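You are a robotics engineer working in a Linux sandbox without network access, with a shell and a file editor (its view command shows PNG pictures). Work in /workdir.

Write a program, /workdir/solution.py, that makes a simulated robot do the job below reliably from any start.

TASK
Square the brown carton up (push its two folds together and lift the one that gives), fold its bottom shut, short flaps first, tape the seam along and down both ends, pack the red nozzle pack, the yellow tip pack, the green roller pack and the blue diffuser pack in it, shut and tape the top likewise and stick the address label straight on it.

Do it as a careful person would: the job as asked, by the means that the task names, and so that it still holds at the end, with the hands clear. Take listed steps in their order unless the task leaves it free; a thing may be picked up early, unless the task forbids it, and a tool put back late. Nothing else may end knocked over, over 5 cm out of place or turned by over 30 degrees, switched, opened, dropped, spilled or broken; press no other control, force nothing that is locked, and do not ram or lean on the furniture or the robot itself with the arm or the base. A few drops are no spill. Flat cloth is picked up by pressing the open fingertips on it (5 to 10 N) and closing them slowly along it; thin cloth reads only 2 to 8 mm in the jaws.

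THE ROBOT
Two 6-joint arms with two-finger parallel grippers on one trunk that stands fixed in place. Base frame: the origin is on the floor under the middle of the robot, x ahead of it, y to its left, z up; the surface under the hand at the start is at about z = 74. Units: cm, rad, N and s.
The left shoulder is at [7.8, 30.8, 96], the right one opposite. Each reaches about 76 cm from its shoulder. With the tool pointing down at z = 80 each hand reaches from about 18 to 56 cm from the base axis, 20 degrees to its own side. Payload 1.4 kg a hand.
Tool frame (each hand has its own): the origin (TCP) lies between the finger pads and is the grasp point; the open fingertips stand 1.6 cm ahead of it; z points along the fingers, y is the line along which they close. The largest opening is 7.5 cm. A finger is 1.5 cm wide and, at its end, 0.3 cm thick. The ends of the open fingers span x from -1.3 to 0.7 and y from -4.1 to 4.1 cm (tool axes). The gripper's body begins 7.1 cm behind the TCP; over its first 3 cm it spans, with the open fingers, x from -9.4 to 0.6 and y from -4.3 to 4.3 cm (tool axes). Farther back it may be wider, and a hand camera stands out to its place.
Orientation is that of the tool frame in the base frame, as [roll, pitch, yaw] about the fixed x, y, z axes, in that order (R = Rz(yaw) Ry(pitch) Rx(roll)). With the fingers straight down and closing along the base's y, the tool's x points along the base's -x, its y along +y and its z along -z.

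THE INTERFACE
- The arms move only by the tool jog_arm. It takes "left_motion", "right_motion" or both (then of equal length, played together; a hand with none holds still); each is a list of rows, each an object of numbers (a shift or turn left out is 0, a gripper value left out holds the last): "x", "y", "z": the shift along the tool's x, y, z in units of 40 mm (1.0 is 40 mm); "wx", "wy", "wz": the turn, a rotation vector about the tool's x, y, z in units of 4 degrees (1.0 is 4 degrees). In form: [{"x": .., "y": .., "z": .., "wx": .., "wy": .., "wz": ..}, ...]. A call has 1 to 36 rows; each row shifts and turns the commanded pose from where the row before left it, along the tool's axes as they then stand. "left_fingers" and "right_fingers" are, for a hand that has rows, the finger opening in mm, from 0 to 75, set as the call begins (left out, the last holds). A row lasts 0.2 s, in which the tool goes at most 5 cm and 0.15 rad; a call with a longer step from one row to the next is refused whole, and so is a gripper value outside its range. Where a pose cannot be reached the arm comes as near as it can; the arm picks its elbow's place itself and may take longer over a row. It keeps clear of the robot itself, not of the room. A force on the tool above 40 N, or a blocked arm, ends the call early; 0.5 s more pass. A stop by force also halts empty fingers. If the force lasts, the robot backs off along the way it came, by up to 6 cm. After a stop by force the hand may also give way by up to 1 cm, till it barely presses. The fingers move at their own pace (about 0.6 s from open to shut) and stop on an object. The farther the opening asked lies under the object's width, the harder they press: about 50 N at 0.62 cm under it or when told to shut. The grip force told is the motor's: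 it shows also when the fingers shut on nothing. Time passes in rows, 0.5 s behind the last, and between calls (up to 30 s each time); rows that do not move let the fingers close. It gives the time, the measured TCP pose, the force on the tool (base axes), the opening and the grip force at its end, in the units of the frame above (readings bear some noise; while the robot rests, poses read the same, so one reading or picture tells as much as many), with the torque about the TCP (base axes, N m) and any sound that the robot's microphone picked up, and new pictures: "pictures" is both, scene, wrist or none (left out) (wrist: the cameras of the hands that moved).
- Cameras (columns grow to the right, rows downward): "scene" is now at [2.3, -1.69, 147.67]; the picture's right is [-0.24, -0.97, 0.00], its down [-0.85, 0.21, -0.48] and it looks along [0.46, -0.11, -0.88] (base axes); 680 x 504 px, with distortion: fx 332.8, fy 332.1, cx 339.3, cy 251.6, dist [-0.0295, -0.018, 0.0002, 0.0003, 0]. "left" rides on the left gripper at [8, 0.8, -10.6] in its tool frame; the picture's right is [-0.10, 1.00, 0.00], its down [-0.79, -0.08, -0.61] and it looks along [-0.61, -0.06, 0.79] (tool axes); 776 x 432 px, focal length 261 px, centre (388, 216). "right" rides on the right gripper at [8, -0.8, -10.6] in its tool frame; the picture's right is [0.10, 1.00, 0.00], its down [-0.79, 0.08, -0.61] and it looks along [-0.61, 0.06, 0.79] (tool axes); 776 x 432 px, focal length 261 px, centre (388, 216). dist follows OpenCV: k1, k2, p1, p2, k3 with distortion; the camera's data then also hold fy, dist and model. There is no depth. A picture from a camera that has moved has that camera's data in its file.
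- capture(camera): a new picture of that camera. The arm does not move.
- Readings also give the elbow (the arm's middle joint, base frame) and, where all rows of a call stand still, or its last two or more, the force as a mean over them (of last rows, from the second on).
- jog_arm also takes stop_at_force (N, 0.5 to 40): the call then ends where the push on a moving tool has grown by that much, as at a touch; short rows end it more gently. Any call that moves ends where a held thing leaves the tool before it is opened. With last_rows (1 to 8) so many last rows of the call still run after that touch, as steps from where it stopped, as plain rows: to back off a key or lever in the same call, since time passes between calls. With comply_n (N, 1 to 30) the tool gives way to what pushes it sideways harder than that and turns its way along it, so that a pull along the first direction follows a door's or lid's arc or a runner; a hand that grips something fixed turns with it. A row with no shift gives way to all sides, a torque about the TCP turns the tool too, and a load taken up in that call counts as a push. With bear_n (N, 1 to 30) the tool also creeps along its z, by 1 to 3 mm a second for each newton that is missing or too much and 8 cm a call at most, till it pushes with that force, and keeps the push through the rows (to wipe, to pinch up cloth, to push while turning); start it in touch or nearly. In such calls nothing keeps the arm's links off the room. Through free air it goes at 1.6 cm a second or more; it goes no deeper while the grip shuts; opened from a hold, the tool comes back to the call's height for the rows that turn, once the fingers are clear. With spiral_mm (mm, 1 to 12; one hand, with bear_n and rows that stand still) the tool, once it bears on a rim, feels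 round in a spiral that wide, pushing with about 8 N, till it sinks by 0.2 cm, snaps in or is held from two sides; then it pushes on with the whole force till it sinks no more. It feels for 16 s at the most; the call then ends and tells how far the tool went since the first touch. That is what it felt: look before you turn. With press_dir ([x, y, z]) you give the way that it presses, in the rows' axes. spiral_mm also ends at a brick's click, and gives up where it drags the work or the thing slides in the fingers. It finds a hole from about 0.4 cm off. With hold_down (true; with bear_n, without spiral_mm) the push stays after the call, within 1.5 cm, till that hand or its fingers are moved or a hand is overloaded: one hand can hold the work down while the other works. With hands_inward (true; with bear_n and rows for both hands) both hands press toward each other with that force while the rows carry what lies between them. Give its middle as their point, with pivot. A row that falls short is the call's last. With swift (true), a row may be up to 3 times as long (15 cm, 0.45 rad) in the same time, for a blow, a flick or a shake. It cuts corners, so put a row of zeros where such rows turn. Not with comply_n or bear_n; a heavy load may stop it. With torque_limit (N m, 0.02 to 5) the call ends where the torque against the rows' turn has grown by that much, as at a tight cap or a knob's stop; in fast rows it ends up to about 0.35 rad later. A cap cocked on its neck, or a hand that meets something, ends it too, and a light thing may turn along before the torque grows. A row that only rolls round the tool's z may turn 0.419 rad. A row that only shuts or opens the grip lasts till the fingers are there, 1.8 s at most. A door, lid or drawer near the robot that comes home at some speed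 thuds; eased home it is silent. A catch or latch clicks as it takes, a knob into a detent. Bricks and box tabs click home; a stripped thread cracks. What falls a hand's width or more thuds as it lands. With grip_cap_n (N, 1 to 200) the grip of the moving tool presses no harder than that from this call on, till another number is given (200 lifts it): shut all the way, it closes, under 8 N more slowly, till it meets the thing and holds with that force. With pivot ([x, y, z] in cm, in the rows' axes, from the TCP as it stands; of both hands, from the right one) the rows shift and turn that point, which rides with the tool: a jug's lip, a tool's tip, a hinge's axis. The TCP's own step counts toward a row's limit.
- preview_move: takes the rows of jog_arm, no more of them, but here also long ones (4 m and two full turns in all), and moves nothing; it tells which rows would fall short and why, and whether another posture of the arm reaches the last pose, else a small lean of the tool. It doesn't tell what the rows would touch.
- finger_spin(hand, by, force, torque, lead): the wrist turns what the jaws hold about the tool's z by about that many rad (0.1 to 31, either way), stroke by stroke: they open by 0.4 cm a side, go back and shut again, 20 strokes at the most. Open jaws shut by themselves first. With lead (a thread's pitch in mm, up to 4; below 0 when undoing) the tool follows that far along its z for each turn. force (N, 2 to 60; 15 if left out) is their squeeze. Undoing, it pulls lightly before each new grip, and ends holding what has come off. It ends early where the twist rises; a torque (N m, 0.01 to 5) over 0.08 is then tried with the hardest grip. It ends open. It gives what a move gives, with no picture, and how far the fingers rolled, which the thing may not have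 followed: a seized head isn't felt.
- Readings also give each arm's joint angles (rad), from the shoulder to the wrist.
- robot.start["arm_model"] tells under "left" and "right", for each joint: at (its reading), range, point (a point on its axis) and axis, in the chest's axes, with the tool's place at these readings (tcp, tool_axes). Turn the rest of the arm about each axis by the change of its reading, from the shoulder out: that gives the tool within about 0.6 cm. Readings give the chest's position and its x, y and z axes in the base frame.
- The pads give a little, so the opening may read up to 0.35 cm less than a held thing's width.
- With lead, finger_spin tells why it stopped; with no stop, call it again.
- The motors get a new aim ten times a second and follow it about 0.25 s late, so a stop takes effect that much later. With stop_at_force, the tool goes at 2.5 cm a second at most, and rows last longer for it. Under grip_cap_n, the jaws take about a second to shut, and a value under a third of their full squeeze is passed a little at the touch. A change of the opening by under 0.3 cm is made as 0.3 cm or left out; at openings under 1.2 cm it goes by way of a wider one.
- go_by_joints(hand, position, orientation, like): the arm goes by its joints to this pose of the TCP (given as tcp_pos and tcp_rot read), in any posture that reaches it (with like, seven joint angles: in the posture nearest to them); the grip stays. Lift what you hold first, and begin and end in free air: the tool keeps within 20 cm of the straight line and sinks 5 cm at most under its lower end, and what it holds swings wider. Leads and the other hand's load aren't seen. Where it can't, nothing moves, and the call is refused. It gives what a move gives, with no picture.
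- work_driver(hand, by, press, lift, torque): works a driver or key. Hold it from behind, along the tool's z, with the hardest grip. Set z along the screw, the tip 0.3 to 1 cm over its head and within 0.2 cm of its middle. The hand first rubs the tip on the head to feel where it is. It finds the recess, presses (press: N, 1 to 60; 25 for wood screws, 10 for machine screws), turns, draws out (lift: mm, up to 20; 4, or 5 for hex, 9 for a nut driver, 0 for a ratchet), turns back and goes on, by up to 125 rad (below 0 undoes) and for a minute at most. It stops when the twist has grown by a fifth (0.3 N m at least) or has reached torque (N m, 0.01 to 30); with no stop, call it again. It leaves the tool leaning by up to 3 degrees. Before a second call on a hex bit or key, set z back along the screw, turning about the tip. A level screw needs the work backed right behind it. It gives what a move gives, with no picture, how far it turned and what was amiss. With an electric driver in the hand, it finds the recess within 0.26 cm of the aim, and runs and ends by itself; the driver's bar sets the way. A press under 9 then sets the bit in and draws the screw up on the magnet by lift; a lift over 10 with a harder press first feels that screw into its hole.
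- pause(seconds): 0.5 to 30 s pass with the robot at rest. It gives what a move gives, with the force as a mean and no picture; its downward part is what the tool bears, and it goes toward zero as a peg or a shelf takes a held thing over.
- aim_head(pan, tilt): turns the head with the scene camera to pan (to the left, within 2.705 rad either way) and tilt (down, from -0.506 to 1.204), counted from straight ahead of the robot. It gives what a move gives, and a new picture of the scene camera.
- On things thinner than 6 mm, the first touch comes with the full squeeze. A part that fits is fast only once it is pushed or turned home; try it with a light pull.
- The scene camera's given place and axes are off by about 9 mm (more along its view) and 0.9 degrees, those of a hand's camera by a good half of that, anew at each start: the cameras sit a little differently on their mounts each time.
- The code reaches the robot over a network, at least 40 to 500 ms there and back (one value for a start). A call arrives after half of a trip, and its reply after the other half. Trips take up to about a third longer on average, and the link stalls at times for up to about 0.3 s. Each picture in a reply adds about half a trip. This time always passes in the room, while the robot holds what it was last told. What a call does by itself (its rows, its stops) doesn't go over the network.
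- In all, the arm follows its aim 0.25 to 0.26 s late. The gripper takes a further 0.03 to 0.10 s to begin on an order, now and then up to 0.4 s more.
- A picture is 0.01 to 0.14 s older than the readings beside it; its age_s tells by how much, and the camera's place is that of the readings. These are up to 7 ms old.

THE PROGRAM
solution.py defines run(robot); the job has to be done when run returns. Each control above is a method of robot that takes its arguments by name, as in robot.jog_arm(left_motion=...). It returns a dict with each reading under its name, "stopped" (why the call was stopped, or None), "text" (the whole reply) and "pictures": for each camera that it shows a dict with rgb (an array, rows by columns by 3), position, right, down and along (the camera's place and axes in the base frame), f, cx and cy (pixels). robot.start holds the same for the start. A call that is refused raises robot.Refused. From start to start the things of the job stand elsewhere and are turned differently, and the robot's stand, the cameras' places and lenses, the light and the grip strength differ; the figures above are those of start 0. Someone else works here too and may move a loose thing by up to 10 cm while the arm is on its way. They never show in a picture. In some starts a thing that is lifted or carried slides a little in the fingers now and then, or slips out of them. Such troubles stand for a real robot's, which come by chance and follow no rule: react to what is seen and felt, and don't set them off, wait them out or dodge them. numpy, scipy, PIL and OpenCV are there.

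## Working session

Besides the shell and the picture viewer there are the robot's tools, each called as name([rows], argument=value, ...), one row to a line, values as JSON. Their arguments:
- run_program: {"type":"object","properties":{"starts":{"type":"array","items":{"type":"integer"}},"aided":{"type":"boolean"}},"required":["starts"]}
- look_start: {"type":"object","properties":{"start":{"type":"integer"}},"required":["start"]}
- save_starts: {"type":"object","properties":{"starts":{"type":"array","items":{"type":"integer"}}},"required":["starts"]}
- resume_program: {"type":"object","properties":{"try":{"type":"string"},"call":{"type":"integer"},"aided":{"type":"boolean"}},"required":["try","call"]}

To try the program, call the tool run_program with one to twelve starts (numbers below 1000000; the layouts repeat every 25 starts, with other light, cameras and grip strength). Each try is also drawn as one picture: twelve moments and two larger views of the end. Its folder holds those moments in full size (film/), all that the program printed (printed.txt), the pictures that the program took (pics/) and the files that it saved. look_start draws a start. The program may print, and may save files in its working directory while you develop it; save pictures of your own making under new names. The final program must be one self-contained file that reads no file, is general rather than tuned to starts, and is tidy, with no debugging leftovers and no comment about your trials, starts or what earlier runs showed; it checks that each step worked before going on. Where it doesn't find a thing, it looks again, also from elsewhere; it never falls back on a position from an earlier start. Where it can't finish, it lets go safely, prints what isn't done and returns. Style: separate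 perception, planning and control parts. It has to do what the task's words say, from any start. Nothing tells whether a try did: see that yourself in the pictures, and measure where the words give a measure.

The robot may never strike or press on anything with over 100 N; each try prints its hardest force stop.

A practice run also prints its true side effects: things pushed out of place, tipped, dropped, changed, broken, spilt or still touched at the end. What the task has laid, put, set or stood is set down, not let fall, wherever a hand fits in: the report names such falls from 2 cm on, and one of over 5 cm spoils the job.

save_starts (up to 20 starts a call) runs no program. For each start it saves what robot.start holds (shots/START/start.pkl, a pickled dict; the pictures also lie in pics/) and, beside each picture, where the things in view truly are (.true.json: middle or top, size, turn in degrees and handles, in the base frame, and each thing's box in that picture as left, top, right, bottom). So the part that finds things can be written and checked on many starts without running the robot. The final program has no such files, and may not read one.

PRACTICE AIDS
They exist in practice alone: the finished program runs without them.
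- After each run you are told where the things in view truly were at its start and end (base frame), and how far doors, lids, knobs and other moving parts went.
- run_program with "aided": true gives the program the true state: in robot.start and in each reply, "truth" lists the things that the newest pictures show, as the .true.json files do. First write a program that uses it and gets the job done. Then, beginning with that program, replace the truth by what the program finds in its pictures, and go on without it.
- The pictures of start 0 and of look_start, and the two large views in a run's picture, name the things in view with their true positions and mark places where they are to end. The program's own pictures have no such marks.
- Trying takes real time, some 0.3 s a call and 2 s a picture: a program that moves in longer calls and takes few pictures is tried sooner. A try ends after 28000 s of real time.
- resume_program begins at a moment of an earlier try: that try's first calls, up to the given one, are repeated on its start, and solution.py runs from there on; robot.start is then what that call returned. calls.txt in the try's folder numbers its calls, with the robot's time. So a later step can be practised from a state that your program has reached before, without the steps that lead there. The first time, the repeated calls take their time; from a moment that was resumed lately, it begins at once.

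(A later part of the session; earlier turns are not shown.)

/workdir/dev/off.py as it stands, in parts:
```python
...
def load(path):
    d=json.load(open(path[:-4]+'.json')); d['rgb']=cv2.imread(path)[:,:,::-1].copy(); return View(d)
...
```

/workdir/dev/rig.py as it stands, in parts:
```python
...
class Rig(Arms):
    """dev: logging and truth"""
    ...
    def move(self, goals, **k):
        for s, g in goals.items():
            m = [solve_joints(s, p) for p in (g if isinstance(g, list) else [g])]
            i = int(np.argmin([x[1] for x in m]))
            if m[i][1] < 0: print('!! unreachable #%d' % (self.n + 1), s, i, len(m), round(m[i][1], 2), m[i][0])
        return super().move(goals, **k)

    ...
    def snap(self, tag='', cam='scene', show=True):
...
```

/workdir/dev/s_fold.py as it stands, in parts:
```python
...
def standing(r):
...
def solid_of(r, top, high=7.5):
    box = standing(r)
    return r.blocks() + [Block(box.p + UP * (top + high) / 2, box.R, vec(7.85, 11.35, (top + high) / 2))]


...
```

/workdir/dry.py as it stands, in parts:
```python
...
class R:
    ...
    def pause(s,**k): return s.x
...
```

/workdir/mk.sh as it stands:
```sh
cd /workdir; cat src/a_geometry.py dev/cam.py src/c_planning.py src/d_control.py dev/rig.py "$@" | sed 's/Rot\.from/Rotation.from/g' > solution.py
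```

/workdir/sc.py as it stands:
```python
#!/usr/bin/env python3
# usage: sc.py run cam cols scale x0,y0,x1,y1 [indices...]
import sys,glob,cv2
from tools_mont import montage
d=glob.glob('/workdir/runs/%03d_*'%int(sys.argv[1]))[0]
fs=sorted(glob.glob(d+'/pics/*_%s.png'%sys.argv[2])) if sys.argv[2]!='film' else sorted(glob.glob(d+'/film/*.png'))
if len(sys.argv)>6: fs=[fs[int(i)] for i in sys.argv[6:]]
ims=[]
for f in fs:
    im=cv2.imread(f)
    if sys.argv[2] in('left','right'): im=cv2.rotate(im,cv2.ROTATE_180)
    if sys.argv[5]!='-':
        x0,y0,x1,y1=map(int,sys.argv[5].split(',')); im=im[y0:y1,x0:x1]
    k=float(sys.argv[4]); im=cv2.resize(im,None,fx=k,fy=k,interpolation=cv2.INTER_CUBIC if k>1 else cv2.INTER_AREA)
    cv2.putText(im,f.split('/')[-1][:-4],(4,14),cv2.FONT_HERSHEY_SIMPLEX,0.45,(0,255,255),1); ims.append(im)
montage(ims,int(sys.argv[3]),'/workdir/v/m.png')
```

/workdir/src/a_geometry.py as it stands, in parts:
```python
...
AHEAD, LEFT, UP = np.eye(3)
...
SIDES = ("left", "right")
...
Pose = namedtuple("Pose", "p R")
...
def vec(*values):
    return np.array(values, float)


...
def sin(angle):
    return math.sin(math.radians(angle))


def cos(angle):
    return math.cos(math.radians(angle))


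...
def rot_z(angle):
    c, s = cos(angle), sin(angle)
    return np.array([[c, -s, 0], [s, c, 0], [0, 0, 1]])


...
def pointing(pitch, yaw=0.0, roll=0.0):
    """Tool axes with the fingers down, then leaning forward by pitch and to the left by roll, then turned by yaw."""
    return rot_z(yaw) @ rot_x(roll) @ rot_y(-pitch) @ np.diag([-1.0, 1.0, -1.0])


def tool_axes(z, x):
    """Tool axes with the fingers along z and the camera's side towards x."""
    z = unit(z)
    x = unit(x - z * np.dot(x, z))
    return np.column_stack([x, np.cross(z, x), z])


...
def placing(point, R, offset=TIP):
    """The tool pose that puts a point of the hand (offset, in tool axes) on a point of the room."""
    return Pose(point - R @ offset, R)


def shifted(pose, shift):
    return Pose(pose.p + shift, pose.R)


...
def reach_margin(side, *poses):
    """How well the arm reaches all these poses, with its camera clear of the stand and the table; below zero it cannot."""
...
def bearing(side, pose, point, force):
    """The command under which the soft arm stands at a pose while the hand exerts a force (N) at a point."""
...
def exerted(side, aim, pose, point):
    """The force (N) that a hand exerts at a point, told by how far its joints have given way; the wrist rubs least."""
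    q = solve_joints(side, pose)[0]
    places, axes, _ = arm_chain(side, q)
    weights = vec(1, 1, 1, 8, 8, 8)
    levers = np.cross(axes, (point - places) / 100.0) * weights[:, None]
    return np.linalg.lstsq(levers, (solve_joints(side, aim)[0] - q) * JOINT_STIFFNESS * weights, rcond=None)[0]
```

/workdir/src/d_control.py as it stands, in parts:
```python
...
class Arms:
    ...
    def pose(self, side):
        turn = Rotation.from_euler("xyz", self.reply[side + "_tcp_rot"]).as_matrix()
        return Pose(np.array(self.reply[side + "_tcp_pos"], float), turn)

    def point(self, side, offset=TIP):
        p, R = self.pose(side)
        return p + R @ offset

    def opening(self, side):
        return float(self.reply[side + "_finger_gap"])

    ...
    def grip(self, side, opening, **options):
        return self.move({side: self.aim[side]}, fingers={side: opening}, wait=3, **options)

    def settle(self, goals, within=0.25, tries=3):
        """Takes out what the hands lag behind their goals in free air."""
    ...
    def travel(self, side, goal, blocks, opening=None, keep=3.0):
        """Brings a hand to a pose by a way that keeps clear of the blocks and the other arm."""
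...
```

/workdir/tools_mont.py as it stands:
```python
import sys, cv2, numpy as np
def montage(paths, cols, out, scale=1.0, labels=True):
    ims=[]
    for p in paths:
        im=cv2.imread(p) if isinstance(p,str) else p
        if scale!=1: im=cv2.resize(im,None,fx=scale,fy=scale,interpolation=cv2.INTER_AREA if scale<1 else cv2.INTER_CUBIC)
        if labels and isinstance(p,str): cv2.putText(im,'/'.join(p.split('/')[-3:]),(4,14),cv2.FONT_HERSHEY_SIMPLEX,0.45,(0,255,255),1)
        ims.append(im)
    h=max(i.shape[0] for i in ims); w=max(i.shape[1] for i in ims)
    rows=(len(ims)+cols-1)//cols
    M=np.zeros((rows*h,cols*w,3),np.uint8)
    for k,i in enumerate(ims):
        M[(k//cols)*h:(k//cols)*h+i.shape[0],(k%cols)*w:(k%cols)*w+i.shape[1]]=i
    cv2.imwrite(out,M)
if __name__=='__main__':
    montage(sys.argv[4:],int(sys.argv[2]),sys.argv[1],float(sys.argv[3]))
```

View /workdir/v/m.png

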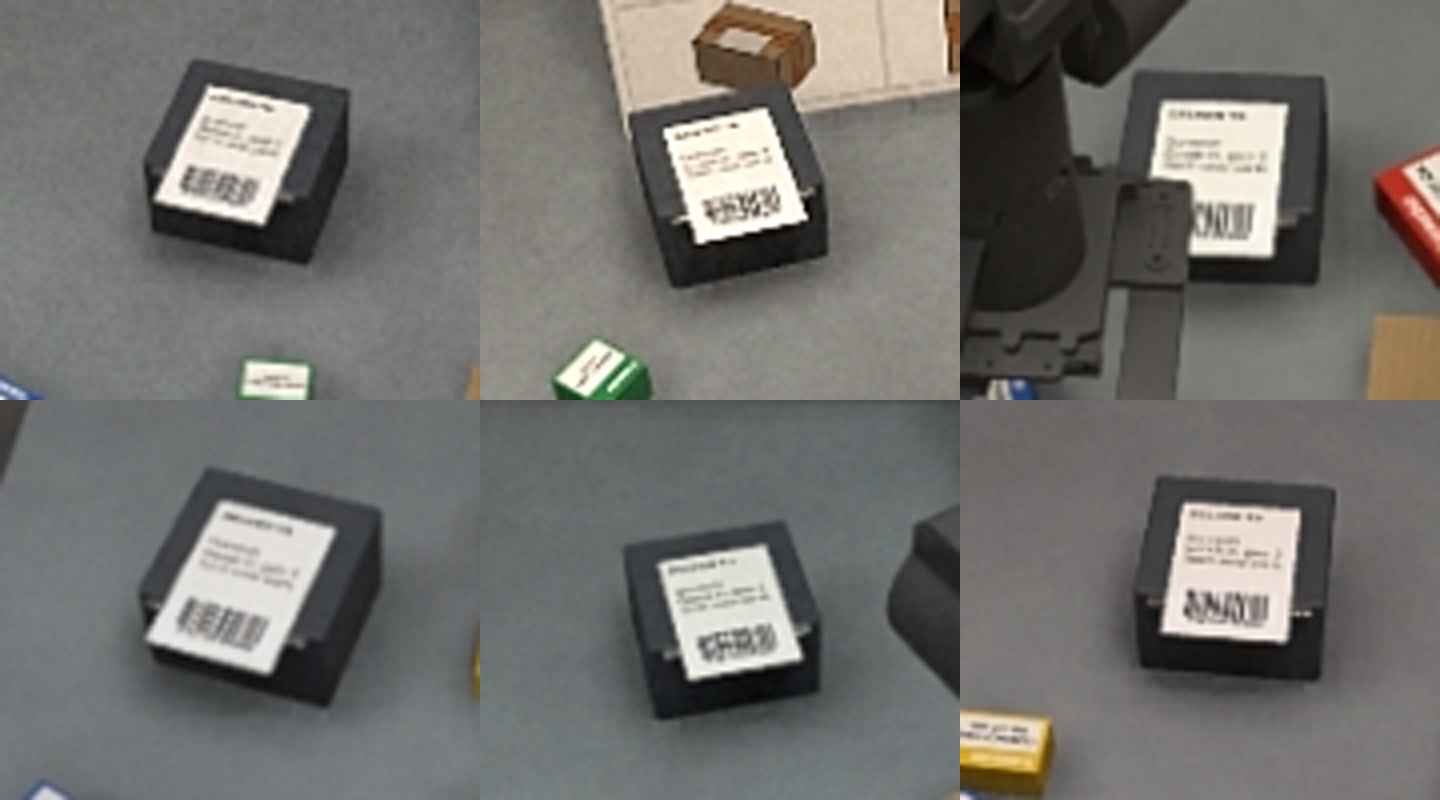

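```bash
cd /workdir && cat > dev/reach8.py <<'E'
import sys,json
exec(open('/workdir/src/a_geometry.py').read()); exec(open('/workdir/src/c_planning.py').read())
def truth(s):
    d={}
    for c in ['scene','right','left']:
        for t in json.load(open(f'/workdir/shots/{s}/pics/000_{c}.true.json'))['things']: d[t['name']]=t
    return d
def flat_axes(az,dip,camera):
    z=rot_z(az)@vec(cos(dip),0,-sin(dip)); return tool_axes(z,rot_z(az)@LEFT*camera)
for s in range(25):
    T=truth(s); t=T.get('address label')
    if not t: print(s,'none'); continue
    az=t['yaw']+90; e=vec(*t['centre'])-rot_z(az)@vec(5.7,0,0)
    out=[]
    for side in SIDES:
        best=[]
        for cam in (1,-1):
            for dip in (0,5,10,15,20,25,30,35,40,45):
                for da in (0,-10,10,-20,20,-30,30):
                    R=flat_axes(az+da,dip,cam); p=Pose(e,R)
                    m=reach_margin(side,p,shifted(p,-R[:,2]*4),shifted(p,UP*3-R[:,2]*3))
                    if m>0.05: best.append((dip+abs(da)*0.5,dip,da,cam,round(m,2)))
        out.append(min(best)[1:] if best else None)
    print(s,e.round(0),az,out)
print('placing')
for c,yaw in (((45,-7),55),((41,-7),55),((48,-4),55),((44,-10),55)):
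  for cam in (1,-1):
    print(c,cam,[(dip,round(reach_margin('left',Pose(vec(*c,86)+rot_z(yaw)@vec(0,5.7,0),flat_axes(yaw-90,dip,cam))),2)) for dip in (10,20,30,40,50)])
E
python3 dev/reach8.py
```

```text
0 [68. -7. 82.] 3.0 [(0, 0, -1, 0.22), (0, 0, -1, np.float64(0.31))]
1 [63. 13. 82.] 0.0 [(0, 0, 1, np.float64(0.06)), (0, 0, 1, 0.23)]
2 [62.  2. 82.] 13.0 [(0, 0, -1, np.float64(0.17)), (0, 0, -1, np.float64(0.24))]
3 [61.  3. 82.] 23.0 [(0, 0, -1, np.float64(0.22)), (0, 0, -1, np.float64(0.16))]
4 [53. 13. 82.] 0.0 [(5, 10, 1, np.float64(0.07)), (0, 0, -1, 0.2)]
5 [62. 14. 82.] -9.0 [(0, 20, 1, np.float64(0.09)), (0, 0, 1, 0.12)]
6 [65.  5. 82.] -34.0 [(0, 0, -1, np.float64(0.19)), (0, 10, 1, 0.2)]
7 [56.  4. 82.] -18.0 [(0, 20, 1, np.float64(0.1)), (0, 0, -1, 0.23)]
8 [65. -4. 82.] 18.0 [(0, 0, -1, np.float64(0.27)), (0, 0, -1, np.float64(0.14))]
9 [52. 16. 82.] -13.0 [(5, 30, 1, np.float64(0.08)), (0, 0, 1, np.float64(0.24))]
10 [47. 18. 82.] 11.0 [(5, 20, 1, np.float64(0.21)), (0, 0, -1, 0.31)]
11 [55.  0. 82.] -21.0 [(5, 0, 1, np.float64(0.07)), (0, 0, -1, np.float64(0.25))]
12 [69.  3. 82.] 13.0 [(0, 0, -1, np.float64(0.27)), (0, 0, -1, 0.21)]
13 [62.  8. 82.] -16.0 [(0, 10, 1, np.float64(0.07)), (0, 0, 1, np.float64(0.27))]
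14 [60.  6. 82.] 13.0 [(0, 0, 1, np.float64(0.29)), (0, 0, -1, np.float64(0.28))]
15 [56. -8. 82.] 36.0 [(0, -10, -1, np.float64(0.1)), (5, 10, 1, np.float64(0.09))]
16 [61. 22. 82.] -14.0 [(5, -10, -1, np.float64(0.07)), None]
17 [63.  8. 82.] 0.0 [(0, 0, 1, np.float64(0.16)), (0, 0, 1, np.float64(0.27))]
18 [67. 12. 82.] 24.0 [(0, 0, -1, np.float64(0.18)), (0, 0, 1, 0.16)]
19 [58. 24. 82.] 9.0 [(5, 10, 1, np.float64(0.07)), (0, 20, 1, 0.08)]
20 [63.  8. 82.] 0.0 [(0, 0, 1, np.float64(0.16)), (0, 0, 1, np.float64(0.27))]
21 [58.  3. 82.] 0.0 [(0, 0, 1, np.float64(0.14)), (0, 0, -1, np.float64(0.31))]
22 [60. 17. 82.] -23.0 [(0, -20, -1, np.float64(0.07)), (0, 20, 1, 0.13)]
23 [58. -2. 82.] 0.0 [(0, 0, 1, np.float64(0.28)), (0, 0, -1, np.float64(0.17))]
24 [61.  6. 82.] 39.0 [(0, 0, -1, np.float64(0.11)), (0, 0, -1, np.float64(0.15))]
placing
(45, -7) 1 [(10, np.float64(0.14)), (20, np.float64(0.5)), (30, np.float64(0.67)), (40, np.float64(0.71)), (50, np.float64(0.74))]
(45, -7) -1 [(10, np.float64(0.05)), (20, np.float64(0.42)), (30, np.float64(0.43)), (40, np.float64(0.42)), (50, np.float64(0.41))]
(41, -7) 1 [(10, np.float64(0.08)), (20, np.float64(0.47)), (30, np.float64(0.69)), (40, np.float64(0.78)), (50, np.float64(0.81))]
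(41, -7) -1 [(10, np.float64(-0.05)), (20, np.float64(0.34)), (30, np.float64(0.39)), (40, np.float64(0.37)), (50, np.float64(0.36))]
(48, -4) 1 [(10, np.float64(0.11)), (20, np.float64(0.47)), (30, np.float64(0.61)), (40, np.float64(0.64)), (50, np.float64(0.65))]
(48, -4) -1 [(10, np.float64(0.07)), (20, np.float64(0.43)), (30, np.float64(0.5)), (40, np.float64(0.5)), (50, np.float64(0.5))]
(44, -10) 1 [(10, np.float64(0.21)), (20, np.float64(0.57)), (30, np.float64(0.71)), (40, np.float64(0.76)), (50, np.float64(0.79))]
(44, -10) -1 [(10, np.float64(0.1)), (20, np.float64(0.42)), (30, np.float64(0.39)), (40, np.float64(0.37)), (50, np.float64(0.36))]
```

```bash
cd /workdir && cat > dev/s_label.py <<'E'


def flat_axes(az, dip, camera):
    return tool_axes(rot_z(az) @ vec(cos(dip), 0, -sin(dip)), rot_z(az) @ LEFT * camera)


def label_line(r, tag):
    t = r.T['address label']; b = r.T['brown carton']
    print(r.n, tag, 'label' if 'address label' in r.fresh else 'old', t['centre'], t['yaw'], t['tilt'], t['foot_top_z'], 'box', b['centre'], b['yaw'], *[x for s in SIDES for x in (r.point(s).round(1), r.opening(s), exerted(s, r.aim[s], r.pose(s), r.point(s)).round(1))], r.log[-1][2].get('heard') or '')
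E
cat > dev/e28.py <<'E'
BOX = Pose(vec(45.0, -6.8, 74), rot_z(52))
def run(robot):
    r = Rig(robot)
    r.pause(0.5); r.snap(show=False)
    box = standing(r); solid = solid_of(r, 10.45, 0)
    t = r.T['address label']; az = t['yaw'] + 90; D = rot_z(az)
    edge = vec(*t['centre']) - D @ vec(5.7, 0, 0)
    R = flat_axes(az, 18, 1)
    at = lambda d, z=0: placing(edge + D @ vec(d, 0, z), R)
    r.travel('left', at(-2.5), solid, 3.0, keep=2.0); r.settle({'left': at(-2.5)}); r.snap(show=False); r.snap(cam='left', show=False); label_line(r, 'before')
    r.move({'left': at(1.6)}, step=0.8); r.settle({'left': at(1.6)}); r.snap(show=False); r.snap(cam='left', show=False); label_line(r, 'at')
    r.grip('left', 0, grip_cap_n=200); r.snap(show=False); r.snap(cam='left', show=False); label_line(r, 'shut')
    for d, z in ((0, 1), (-3, 2.5), (-6, 4), (-8, 8)):
        r.move({'left': at(1.6 + d, z)}, step=0.8); r.snap(show=False); r.snap(cam='left', show=False); label_line(r, 'pull')
    R = flat_axes(52 - 90, 30, 1)
    p = placing(box.p + box.R @ vec(0, 4.1, 10.45 + 8), R)
    r.travel('left', p, solid[-1:]); r.snap(show=False); r.snap(cam='left', show=False); label_line(r, 'over')
E
cat dev/s_fold.py dev/s_clamp.py dev/s_tape.py dev/s_roll2.py dev/s_pack.py dev/s_label.py > /tmp/lib.py; ./mk.sh /tmp/lib.py dev/e28.py; ./dry.py 5 69 2>&1 | tail -12
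```

```text
5 before label [67.2, 13.6, 81.5] -99.0 0 [81.4, 81.6] box [49.9, -0.9, 79.2] -38.0 [59.1 14.9 81.5] 3.0 [-0. -0.  0.] [ 25.7 -42.6  96.4] 7.51 [-0. -0. -0.] snap
8 at label [67.2, 13.6, 81.5] -99.0 0 [81.4, 81.6] box [49.9, -0.9, 79.2] -38.0 [63.2 14.2 81.5] 3.0 [-0. -0.  0.] [ 25.7 -42.6  96.4] 7.51 [-0. -0. -0.] snap
11 shut label [67.2, 13.6, 81.5] -99.0 0 [81.4, 81.6] box [49.9, -0.9, 79.2] -38.0 [63.2 14.2 81.5] 0.0 [-0. -0.  0.] [ 25.7 -42.6  96.4] 7.51 [-0. -0. -0.] snap
14 pull label [67.2, 13.6, 81.5] -99.0 0 [81.4, 81.6] box [49.9, -0.9, 79.2] -38.0 [63.2 14.2 82.5] 0.0 [-0. -0.  0.] [ 25.7 -42.6  96.4] 7.51 [-0. -0. -0.] snap
17 pull label [67.2, 13.6, 81.5] -99.0 0 [81.4, 81.6] box [49.9, -0.9, 79.2] -38.0 [60.2 14.7 84. ] 0.0 [-0. -0.  0.] [ 25.7 -42.6  96.4] 7.51 [-0. -0. -0.] snap
20 pull label [67.2, 13.6, 81.5] -99.0 0 [81.4, 81.6] box [49.9, -0.9, 79.2] -38.0 [57.2 15.2 85.5] 0.0 [-0. -0.  0.] [ 25.7 -42.6  96.4] 7.51 [-0. -0. -0.] snap
23 pull label [67.2, 13.6, 81.5] -99.0 0 [81.4, 81.6] box [49.9, -0.9, 79.2] -38.0 [55.2 15.5 89.5] 0.0 [-0. -0.  0.] [ 25.7 -42.6  96.4] 7.51 [-0. -0. -0.] snap
26 over label [67.2, 13.6, 81.5] -99.0 0 [81.4, 81.6] box [49.9, -0.9, 79.2] -38.0 [41.8 -4.3 92.5] 0.0 [ 0. -0.  0.] [ 25.7 -42.6  96.4] 7.51 [-0. -0. -0.] snap
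```

resume_program(try="069_start5", call=511, aided=true)

```text
start 5: the program ran to its end; ended at 947 s after 28 calls; force stops 0; side effects: pk label is still touched; picture: runs/070_start5/film.png
truly, at the start (base frame, cm): brown carton middle [43.0, -13.4, 74.2], turned -96.0 degrees; red nozzle pack middle [39.0, 21.1, 75.5], turned -96.0 degrees; brown carton inside top [38.5, -13.0, 81.8], turned -96.0 degrees; yellow tip pack middle [34.0, 10.4, 75.4], turned -117.0 degrees; green roller pack middle [51.1, 8.7, 75.6], turned 92.0 degrees; blue diffuser pack middle [47.7, 25.8, 75.5], turned -115.0 degrees; address label middle [67.2, 13.6, 81.5], turned -99.0 degrees; brown carton left bottom flap middle [34.9, -9.1, 74.8], turned to 0.0 degrees (shut 90.0, open 0.0); brown carton front bottom flap middle [34.1, -12.5, 74.2], turned to 0.0 degrees (shut 90.0, open 0.0); brown carton left wall middle [43.3, -9.9, 74.8], turned to 2.0 degrees (shut 90.0, open 0.0); brown carton back bottom flap middle [32.7, -27.5, 75.1], turned to 0.0 degrees (shut 90.0, open 0.0); brown carton back wall middle [41.5, -28.3, 75.1], turned to 178.0 degrees (shut 90.0, open 0.0); brown carton left top flap middle [51.8, -10.7, 74.8], turned to 0.0 degrees (shut 90.0, open 0.0); brown carton front top flap middle [51.8, -14.3, 74.2], turned to 0.0 degrees (shut 90.0, open 0.0); brown carton back top flap middle [50.4, -29.2, 75.1], turned to 0.0 degrees (shut 90.0, open 0.0); red tape gun middle [56.8, -42.5, 76.9], turned 15.0 degrees
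truly, at the end (base frame, cm): brown carton middle [49.9, -0.9, 79.2], turned -38.0 degrees; address label middle [44.0, -5.6, 88.9], turned -126.0 degrees; brown carton left top flap middle [39.1, -2.3, 83.3], turned to 98.9 degrees (shut 90.0, open 0.0); brown carton front top flap middle [47.5, -3.9, 84.3], turned to 90.5 degrees (shut 90.0, open 0.0); brown carton back top flap middle [42.5, -9.7, 84.3], turned to 90.5 degrees (shut 90.0, open 0.0); brown carton left wall middle [36.2, 0.1, 79.2], turned to 91.4 degrees (shut 90.0, open 0.0); brown carton right top flap middle [50.9, -11.3, 83.6], turned to 94.1 degrees (shut 90.0, open 0.0); brown carton back wall middle [40.1, -12.7, 79.2], turned to 88.6 degrees (shut 90.0, open 0.0); brown carton left bottom flap middle [39.1, -2.3, 74.5], turned to 89.7 degrees (shut 90.0, open 0.0); brown carton back bottom flap middle [42.5, -9.7, 74.2], turned to 90.0 degrees (shut 90.0, open 0.0); brown carton right wall middle [53.8, -13.7, 79.2], turned to 91.4 degrees (shut 90.0, open 0.0); label feeder middle [69.8, 13.2, 77.7], turned -99.0 degrees; red tape gun middle [54.5, -40.4, 76.9], turned 44.0 degrees
truly, parts that move: brown carton left bottom flap turns from 90 (shut) to 0 (open) degrees: 0 at the start, 0 to 89.8 on the way, 89.7 at the end; brown carton front bottom flap turns from 90 (shut) to 0 (open) degrees: 0 at the start, 0 to 90.1 on the way, 90 at the end; brown carton left wall turns from 90 (shut) to 0 (open) degrees: 2 at the start, 2 to 91.5 on the way, 91.4 at the end; brown carton back bottom flap turns from 90 (shut) to 0 (open) degrees: 0 at the start, 0 to 90.1 on the way, 90 at the end; brown carton back wall turns from 90 (shut) to 0 (open) degrees: 178 at the start, 88.5 to 178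 on the way, 88.6 at the end; brown carton left top flap turns from 90 (shut) to 0 (open) degrees: 0 at the start, -5.3 to 162.7 on the way, 98.9 at the end; brown carton front top flap turns from 90 (shut) to 0 (open) degrees: 0 at the start, -0.1 to 90.6 on the way, 90.5 at the end; brown carton back top flap turns from 90 (shut) to 0 (open) degrees: 0 at the start, -0.6 to 90.7 on the way, 90.5 at the end
6 before label [67.2, 13.6, 81.5] -99.0 0 [81.4, 81.6] box [49.9, -0.9, 79.2] -38.0 [59.1 14.7 81.4] 3.0 [-2.4  0.3  0.8] [ 25.7 -42.6  96.4] 7.51 [0.  0.1 0.1] 
10 at label [67.2, 13.6, 81.5] -99.0 0 [81.4, 81.6] box [49.9, -0.9, 79.2] -38.0 [63.3 14.1 81.5] 3.0 [-2.5 -0.1  1. ] [ 25.7 -42.6  96.4] 7.51 [0.  0.1 0.2] 
13 shut label [67.3, 13.6, 82.1] -98.0 2 [81.5, 82.8] box [49.9, -0.9, 79.2] -38.0 [63.5 14.  82.6] 0.04 [ 0.8 -0.5 -1.9] [ 25.6 -42.5  96.4] 7.51 [0.  0.1 0.1] 
16 pull label [67.3, 13.7, 82.2] -98.0 3 [81.5, 83.0] box [49.9, -0.9, 79.2] -38.0 [63.5 14.1 82.9] 0.04 [-3.2 -0.2  0.7] [ 25.6 -42.5  96.4] 7.51 [0.1 0.  0. ] 
19 pull label [64.4, 14.4, 82.8] -98.0 12 [81.5, 84.0] box [49.9, -0.9, 79.2] -38.0 [60.6 14.6 83.8] 0.04 [-6.7 -0.   2.5] [ 25.6 -42.5  96.4] 7.51 [0.1 0.  0. ] 
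22 pull label [61.4, 14.9, 83.6] -98.0 22 [81.5, 85.7] box [49.9, -0.9, 79.2] -38.0 [57.7 15.1 85.5] 0.04 [-7.  -0.2  2.7] [ 25.6 -42.5  96.4] 7.51 [0.1 0.  0. ] 
25 pull label [58.8, 15.1, 87.0] -98.0 33 [84.1, 90.0] box [49.9, -0.9, 79.2] -38.0 [55.7 15.5 89.8] 0.04 [-4.8  0.1  1.4] [ 25.6 -42.5  96.4] 7.51 [0.1 0.1 0.1] 
28 over label [44.0, -5.6, 88.9] -126.0 44 [85.1, 92.8] box [49.9, -0.9, 79.2] -38.0 [42.1 -4.3 92.7] 0.04 [-1.3  0.6  1. ] [ 25.6 -42.6  96.4] 7.51 [0.1 0.1 0.1]
```

```bash
cd /workdir && ./sc.py 70 left 3 0.62 - 0 1 2 4 6 7 && cp v/m.png v/m1.png && ./sc.py 70 scene 3 2 230,110,470,300 -7 -6 -5 -3 -2 -1 && python3 -c "
import cv2,numpy as np
a=cv2.imread('v/m1.png');b=cv2.imread('v/m.png');w=max(a.shape[1],b.shape[1])
f=lambda x:np.pad(x,((0,0),(0,w-x.shape[1]),(0,0)))
cv2.imwrite('v/m.png',np.vstack([f(a),f(b)]))"
```

```text
(no output)
```

View /workdir/v/m.png

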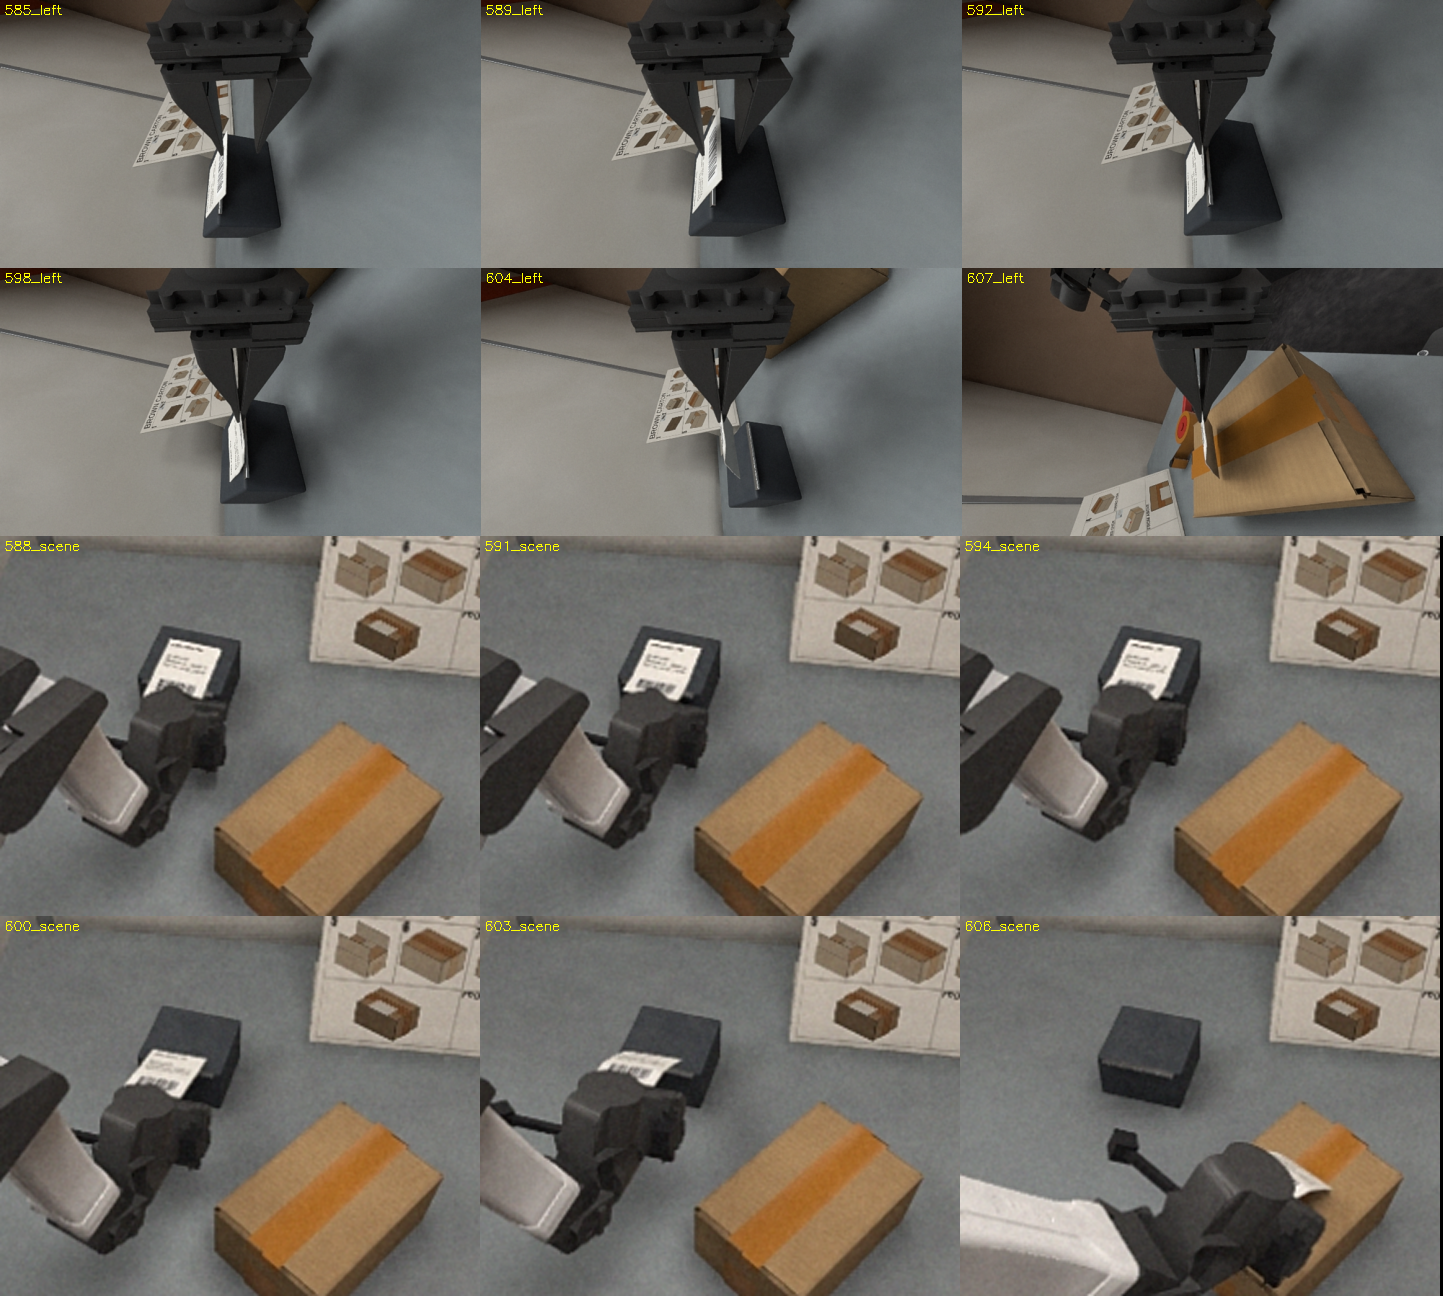

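```bash
cd /workdir && tail -4 runs/070_start5/calls.txt; cat > dev/e29.py <<'E'
BOX = Pose(vec(45.0, -6.8, 74), rot_z(52))
def run(robot):
    r = Rig(robot)
    r.pause(0.5); r.snap(show=False); label_line(r, 'start')
    box = standing(r); solid = solid_of(r, 10.45, 0); W = lambda x, y, z: box.p + box.R @ vec(x, y, 10.45 + z)
    hold = lambda y, z, dip: placing(W(0, y, z), flat_axes(52 - 90, dip, 1))
    def see(tag): r.snap(show=False); r.snap(cam='left', show=False); label_line(r, tag)
    Rr = box.R @ pointing(25, 20)
    press = lambda x, y, z, f=0: bearing('right', placing(W(x, y, z), Rr), W(x, y, z), -UP * f)
    for y, z, dip in ((3.3, 6, 20), (3.8, 3, 20), (4.1, 1.2, 22)):
        r.move({'left': hold(y, z, dip)}, step=0.8); r.settle({'left': hold(y, z, dip)}); see('lay')
    r.travel('right', press(0, -3, 3), solid, 0.0, keep=2.0); r.settle({'right': press(0, -3, 3)}); r.snap(cam='right', show=False)
    r.move({'right': press(0, -3, 0, 6)}, step=0.8); see('pin')
    r.move({'left': hold(4.1, 1.4, 22)}, fingers={'left': 1.5}, wait=3); see('open')
    r.move({'left': hold(6.5, 1.6, 22)}, step=0.6); see('back')
    r.move({'left': hold(12, 4, 22)}, step=1.0); see('back')
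    r.travel('left', Pose(vec(25, 45, 100), pointing(10, 30)), solid); see('away')
    r.move({'right': press(0, 5.2, 0, 6)}, step=1.0); see('wipe'); r.snap(cam='right', show=False)
    r.move({'right': press(0, 5.2, 4)}, step=1.0); r.snap(cam='right', show=False)
    r.travel('right', Pose(vec(25, -42, 98), pointing(10, -30)), solid); see('end')
E
./mk.sh /tmp/lib.py dev/e29.py; ./dry.py 5 70 2>&1 | grep -E '!!|rror|Trouble'
```

```text
536 945.0 s capture
537 946.8 s jog_arm
538 946.9 s capture
539 947.0 s capture
IndexError: list index out of range
```

```bash
cd /workdir && sed -i "s/r.log\[-1\]\[2\].get('heard') or '')$/r.reply.get('heard') or '')/" dev/s_label.py && cat dev/s_fold.py dev/s_clamp.py dev/s_tape.py dev/s_roll2.py dev/s_pack.py dev/s_label.py > /tmp/lib.py; ./mk.sh /tmp/lib.py dev/e29.py; ./dry.py 5 70 2>&1 | grep -E '!!|rror|Trouble'
```

```text
(no output)
```

resume_program(try="070_start5", call=537, aided=true)

```text
start 5: the program ran to its end; ended at 985 s after 42 calls; force stops 0; side effects: none; picture: runs/071_start5/film.png
truly, at the start (base frame, cm): brown carton middle [43.0, -13.4, 74.2], turned -96.0 degrees; red nozzle pack middle [39.0, 21.1, 75.5], turned -96.0 degrees; brown carton inside top [38.5, -13.0, 81.8], turned -96.0 degrees; yellow tip pack middle [34.0, 10.4, 75.4], turned -117.0 degrees; green roller pack middle [51.1, 8.7, 75.6], turned 92.0 degrees; blue diffuser pack middle [47.7, 25.8, 75.5], turned -115.0 degrees; address label middle [67.2, 13.6, 81.5], turned -99.0 degrees; brown carton left bottom flap middle [34.9, -9.1, 74.8], turned to 0.0 degrees (shut 90.0, open 0.0); brown carton front bottom flap middle [34.1, -12.5, 74.2], turned to 0.0 degrees (shut 90.0, open 0.0);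 brown carton left wall middle [43.3, -9.9, 74.8], turned to 2.0 degrees (shut 90.0, open 0.0); brown carton back bottom flap middle [32.7, -27.5, 75.1], turned to 0.0 degrees (shut 90.0, open 0.0); brown carton back wall middle [41.5, -28.3, 75.1], turned to 178.0 degrees (shut 90.0, open 0.0); brown carton left top flap middle [51.8, -10.7, 74.8], turned to 0.0 degrees (shut 90.0, open 0.0); brown carton front top flap middle [51.8, -14.3, 74.2], turned to 0.0 degrees (shut 90.0, open 0.0); brown carton back top flap middle [50.4, -29.2, 75.1], turned to 0.0 degrees (shut 90.0, open 0.0); red tape gun middle [56.8, -42.5, 76.9], turned 15.0 degrees
truly, at the end (base frame, cm): brown carton middle [47.4, 1.9, 79.2], turned -39.0 degrees; address label middle [42.5, -3.4, 84.6], turned -127.0 degrees; red tape gun middle [54.5, -40.4, 76.9], turned 44.0 degrees; brown carton back wall middle [37.4, -9.8, 79.2], turned to 88.6 degrees (shut 90.0, open 0.0); brown carton back top flap middle [39.8, -6.8, 84.3], turned to 90.4 degrees (shut 90.0, open 0.0); brown carton right top flap middle [48.2, -8.5, 83.6], turned to 94.0 degrees (shut 90.0, open 0.0); brown carton right wall middle [51.1, -11.0, 79.2], turned to 91.4 degrees (shut 90.0, open 0.0)
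truly, parts that move: brown carton left bottom flap turns from 90 (shut) to 0 (open) degrees: 0 at the start, 0 to 89.7 on the way, 89.7 at the end; brown carton front bottom flap turns from 90 (shut) to 0 (open) degrees: 0 at the start, 0 to 90 on the way, 90 at the end; brown carton left wall turns from 90 (shut) to 0 (open) degrees: 2 at the start, 2 to 91.4 on the way, 91.4 at the end; brown carton back bottom flap turns from 90 (shut) to 0 (open) degrees: 0 at the start, 0 to 0 on the way, 0 at the end; brown carton back wall turns from 90 (shut) to 0 (open) degrees: 178 at the start, 88.6 to 178 on the way, 88.6 at the end; brown carton left top flap turns from 90 (shut) to 0 (open) degrees: 0 at the start, 0 to 98.9 on the way, 98.7 at the end; brown carton front top flap turns from 90 (shut) to 0 (open) degrees: 0 at the start, 0 to 90.5 on the way, 90.5 at the end; brown carton back top flap turns from 90 (shut) to 0 (open) degrees: 0 at the start, 0 to 90.5 on the way, 90.4 at the end
2 start label [44.0, -5.6, 88.9] -126.0 44 [85.1, 92.8] box [49.9, -0.9, 79.2] -38.0 [42.1 -4.3 92.7] 0.04 [-0.1  0.   0. ] [ 25.6 -42.5  96.4] 7.51 [0. 0. 0.] 
6 lay label [44.9, -6.6, 87.4] -127.0 32 [84.4, 90.4] box [49.9, -0.9, 79.2] -38.0 [42.5 -4.9 90.5] 0.04 [ 2.  -0.9 -0.8] [ 25.6 -42.5  96.4] 7.51 [0. 0. 0.] 
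9 lay label [45.1, -6.5, 86.0] -127.0 15 [84.4, 87.5] box [49.9, -0.9, 79.2] -38.0 [42.2 -4.6 87.6] 0.04 [ 0.6 -0.1 -0.5] [ 25.6 -42.5  96.4] 7.51 [0. 0. 0.] 
15 lay label [45.2, -6.4, 85.3] -127.0 2 [84.4, 86.1] box [49.9, -0.9, 79.2] -38.0 [42.2 -4.5 86.1] 0.04 [ 0.8 -0.4 -2.8] [ 25.6 -42.5  96.4] 7.51 [ 0.  0. -0.] 
21 pin label [45.3, -6.3, 85.2] -127.0 1 [84.4, 86.0] box [50.0, -0.8, 79.2] -39.0 [42.2 -4.4 86.1] 0.04 [ 0.9 -0.9 -2.9] [46.6 -9.1 84.7] 0.0 [ 1.6  1.4 -8.3] 
24 open label [45.2, -6.2, 85.0] -127.0 0 [84.4, 85.5] box [50.0, -0.8, 79.2] -39.0 [42.2 -4.6 86.3] 1.52 [-1.5  0.4 -0.5] [46.6 -9.1 84.7] 0.0 [ 1.6  1.4 -8.3] 
27 back label [45.1, -6.2, 84.6] -127.0 0 [84.4, 84.7] box [50.0, -0.8, 79.2] -39.0 [40.2 -3.1 86.3] 1.52 [-0.8  0.5 -0.5] [46.6 -9.1 84.7] 0.0 [ 1.6  1.4 -8.3] 
30 back label [45.1, -6.2, 84.6] -127.0 0 [84.4, 84.7] box [50.0, -0.8, 79.2] -39.0 [35.6  0.5 88.3] 1.52 [ 1.7 -0.6 -1.4] [46.6 -9.1 84.7] 0.0 [ 1.6  1.4 -8.3] 
33 away label [45.1, -6.2, 84.5] -127.0 0 [84.4, 84.7] box [50.0, -0.8, 79.2] -39.0 [25.3 45.1 98.1] 1.52 [-0.4 -0.3  2.6] [46.6 -9.1 84.7] 0.0 [ 1.6  1.4 -8.2] 
36 wipe label [42.8, -3.5, 84.5] -127.0 0 [84.4, 84.7] box [47.6, 1.9, 79.2] -39.0 [25.3 45.1 98.1] 1.52 [-0.3 -0.4  2.7] [43.2 -5.1 84.7] 0.0 [-2.8  2.3 -5.8] 
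42 end label [42.5, -3.4, 84.6] -127.0 0 [84.4, 84.7] box [47.4, 1.9, 79.2] -39.0 [25.3 45.1 98.1] 1.52 [-0.4 -0.3  2.6] [ 25.1 -42.3  96.4] 0.0 [0.1 0.4 0.2]
```

```bash
cd /workdir && ./sc.py 71 right 3 0.62 - && cp v/m.png v/m1.png && ./sc.py 71 scene 3 2 260,170,500,340 -7 -6 -5 -3 -2 -1 && cat > stack2.py <<'E'
import cv2,numpy as np
a=cv2.imread('v/m1.png');b=cv2.imread('v/m.png');w=max(a.shape[1],b.shape[1])
f=lambda x:np.pad(x,((0,0),(0,w-x.shape[1]),(0,0)))
cv2.imwrite('v/m.png',np.vstack([f(a),f(b)]))
E
python3 stack2.py
```

```text
(no output)
```

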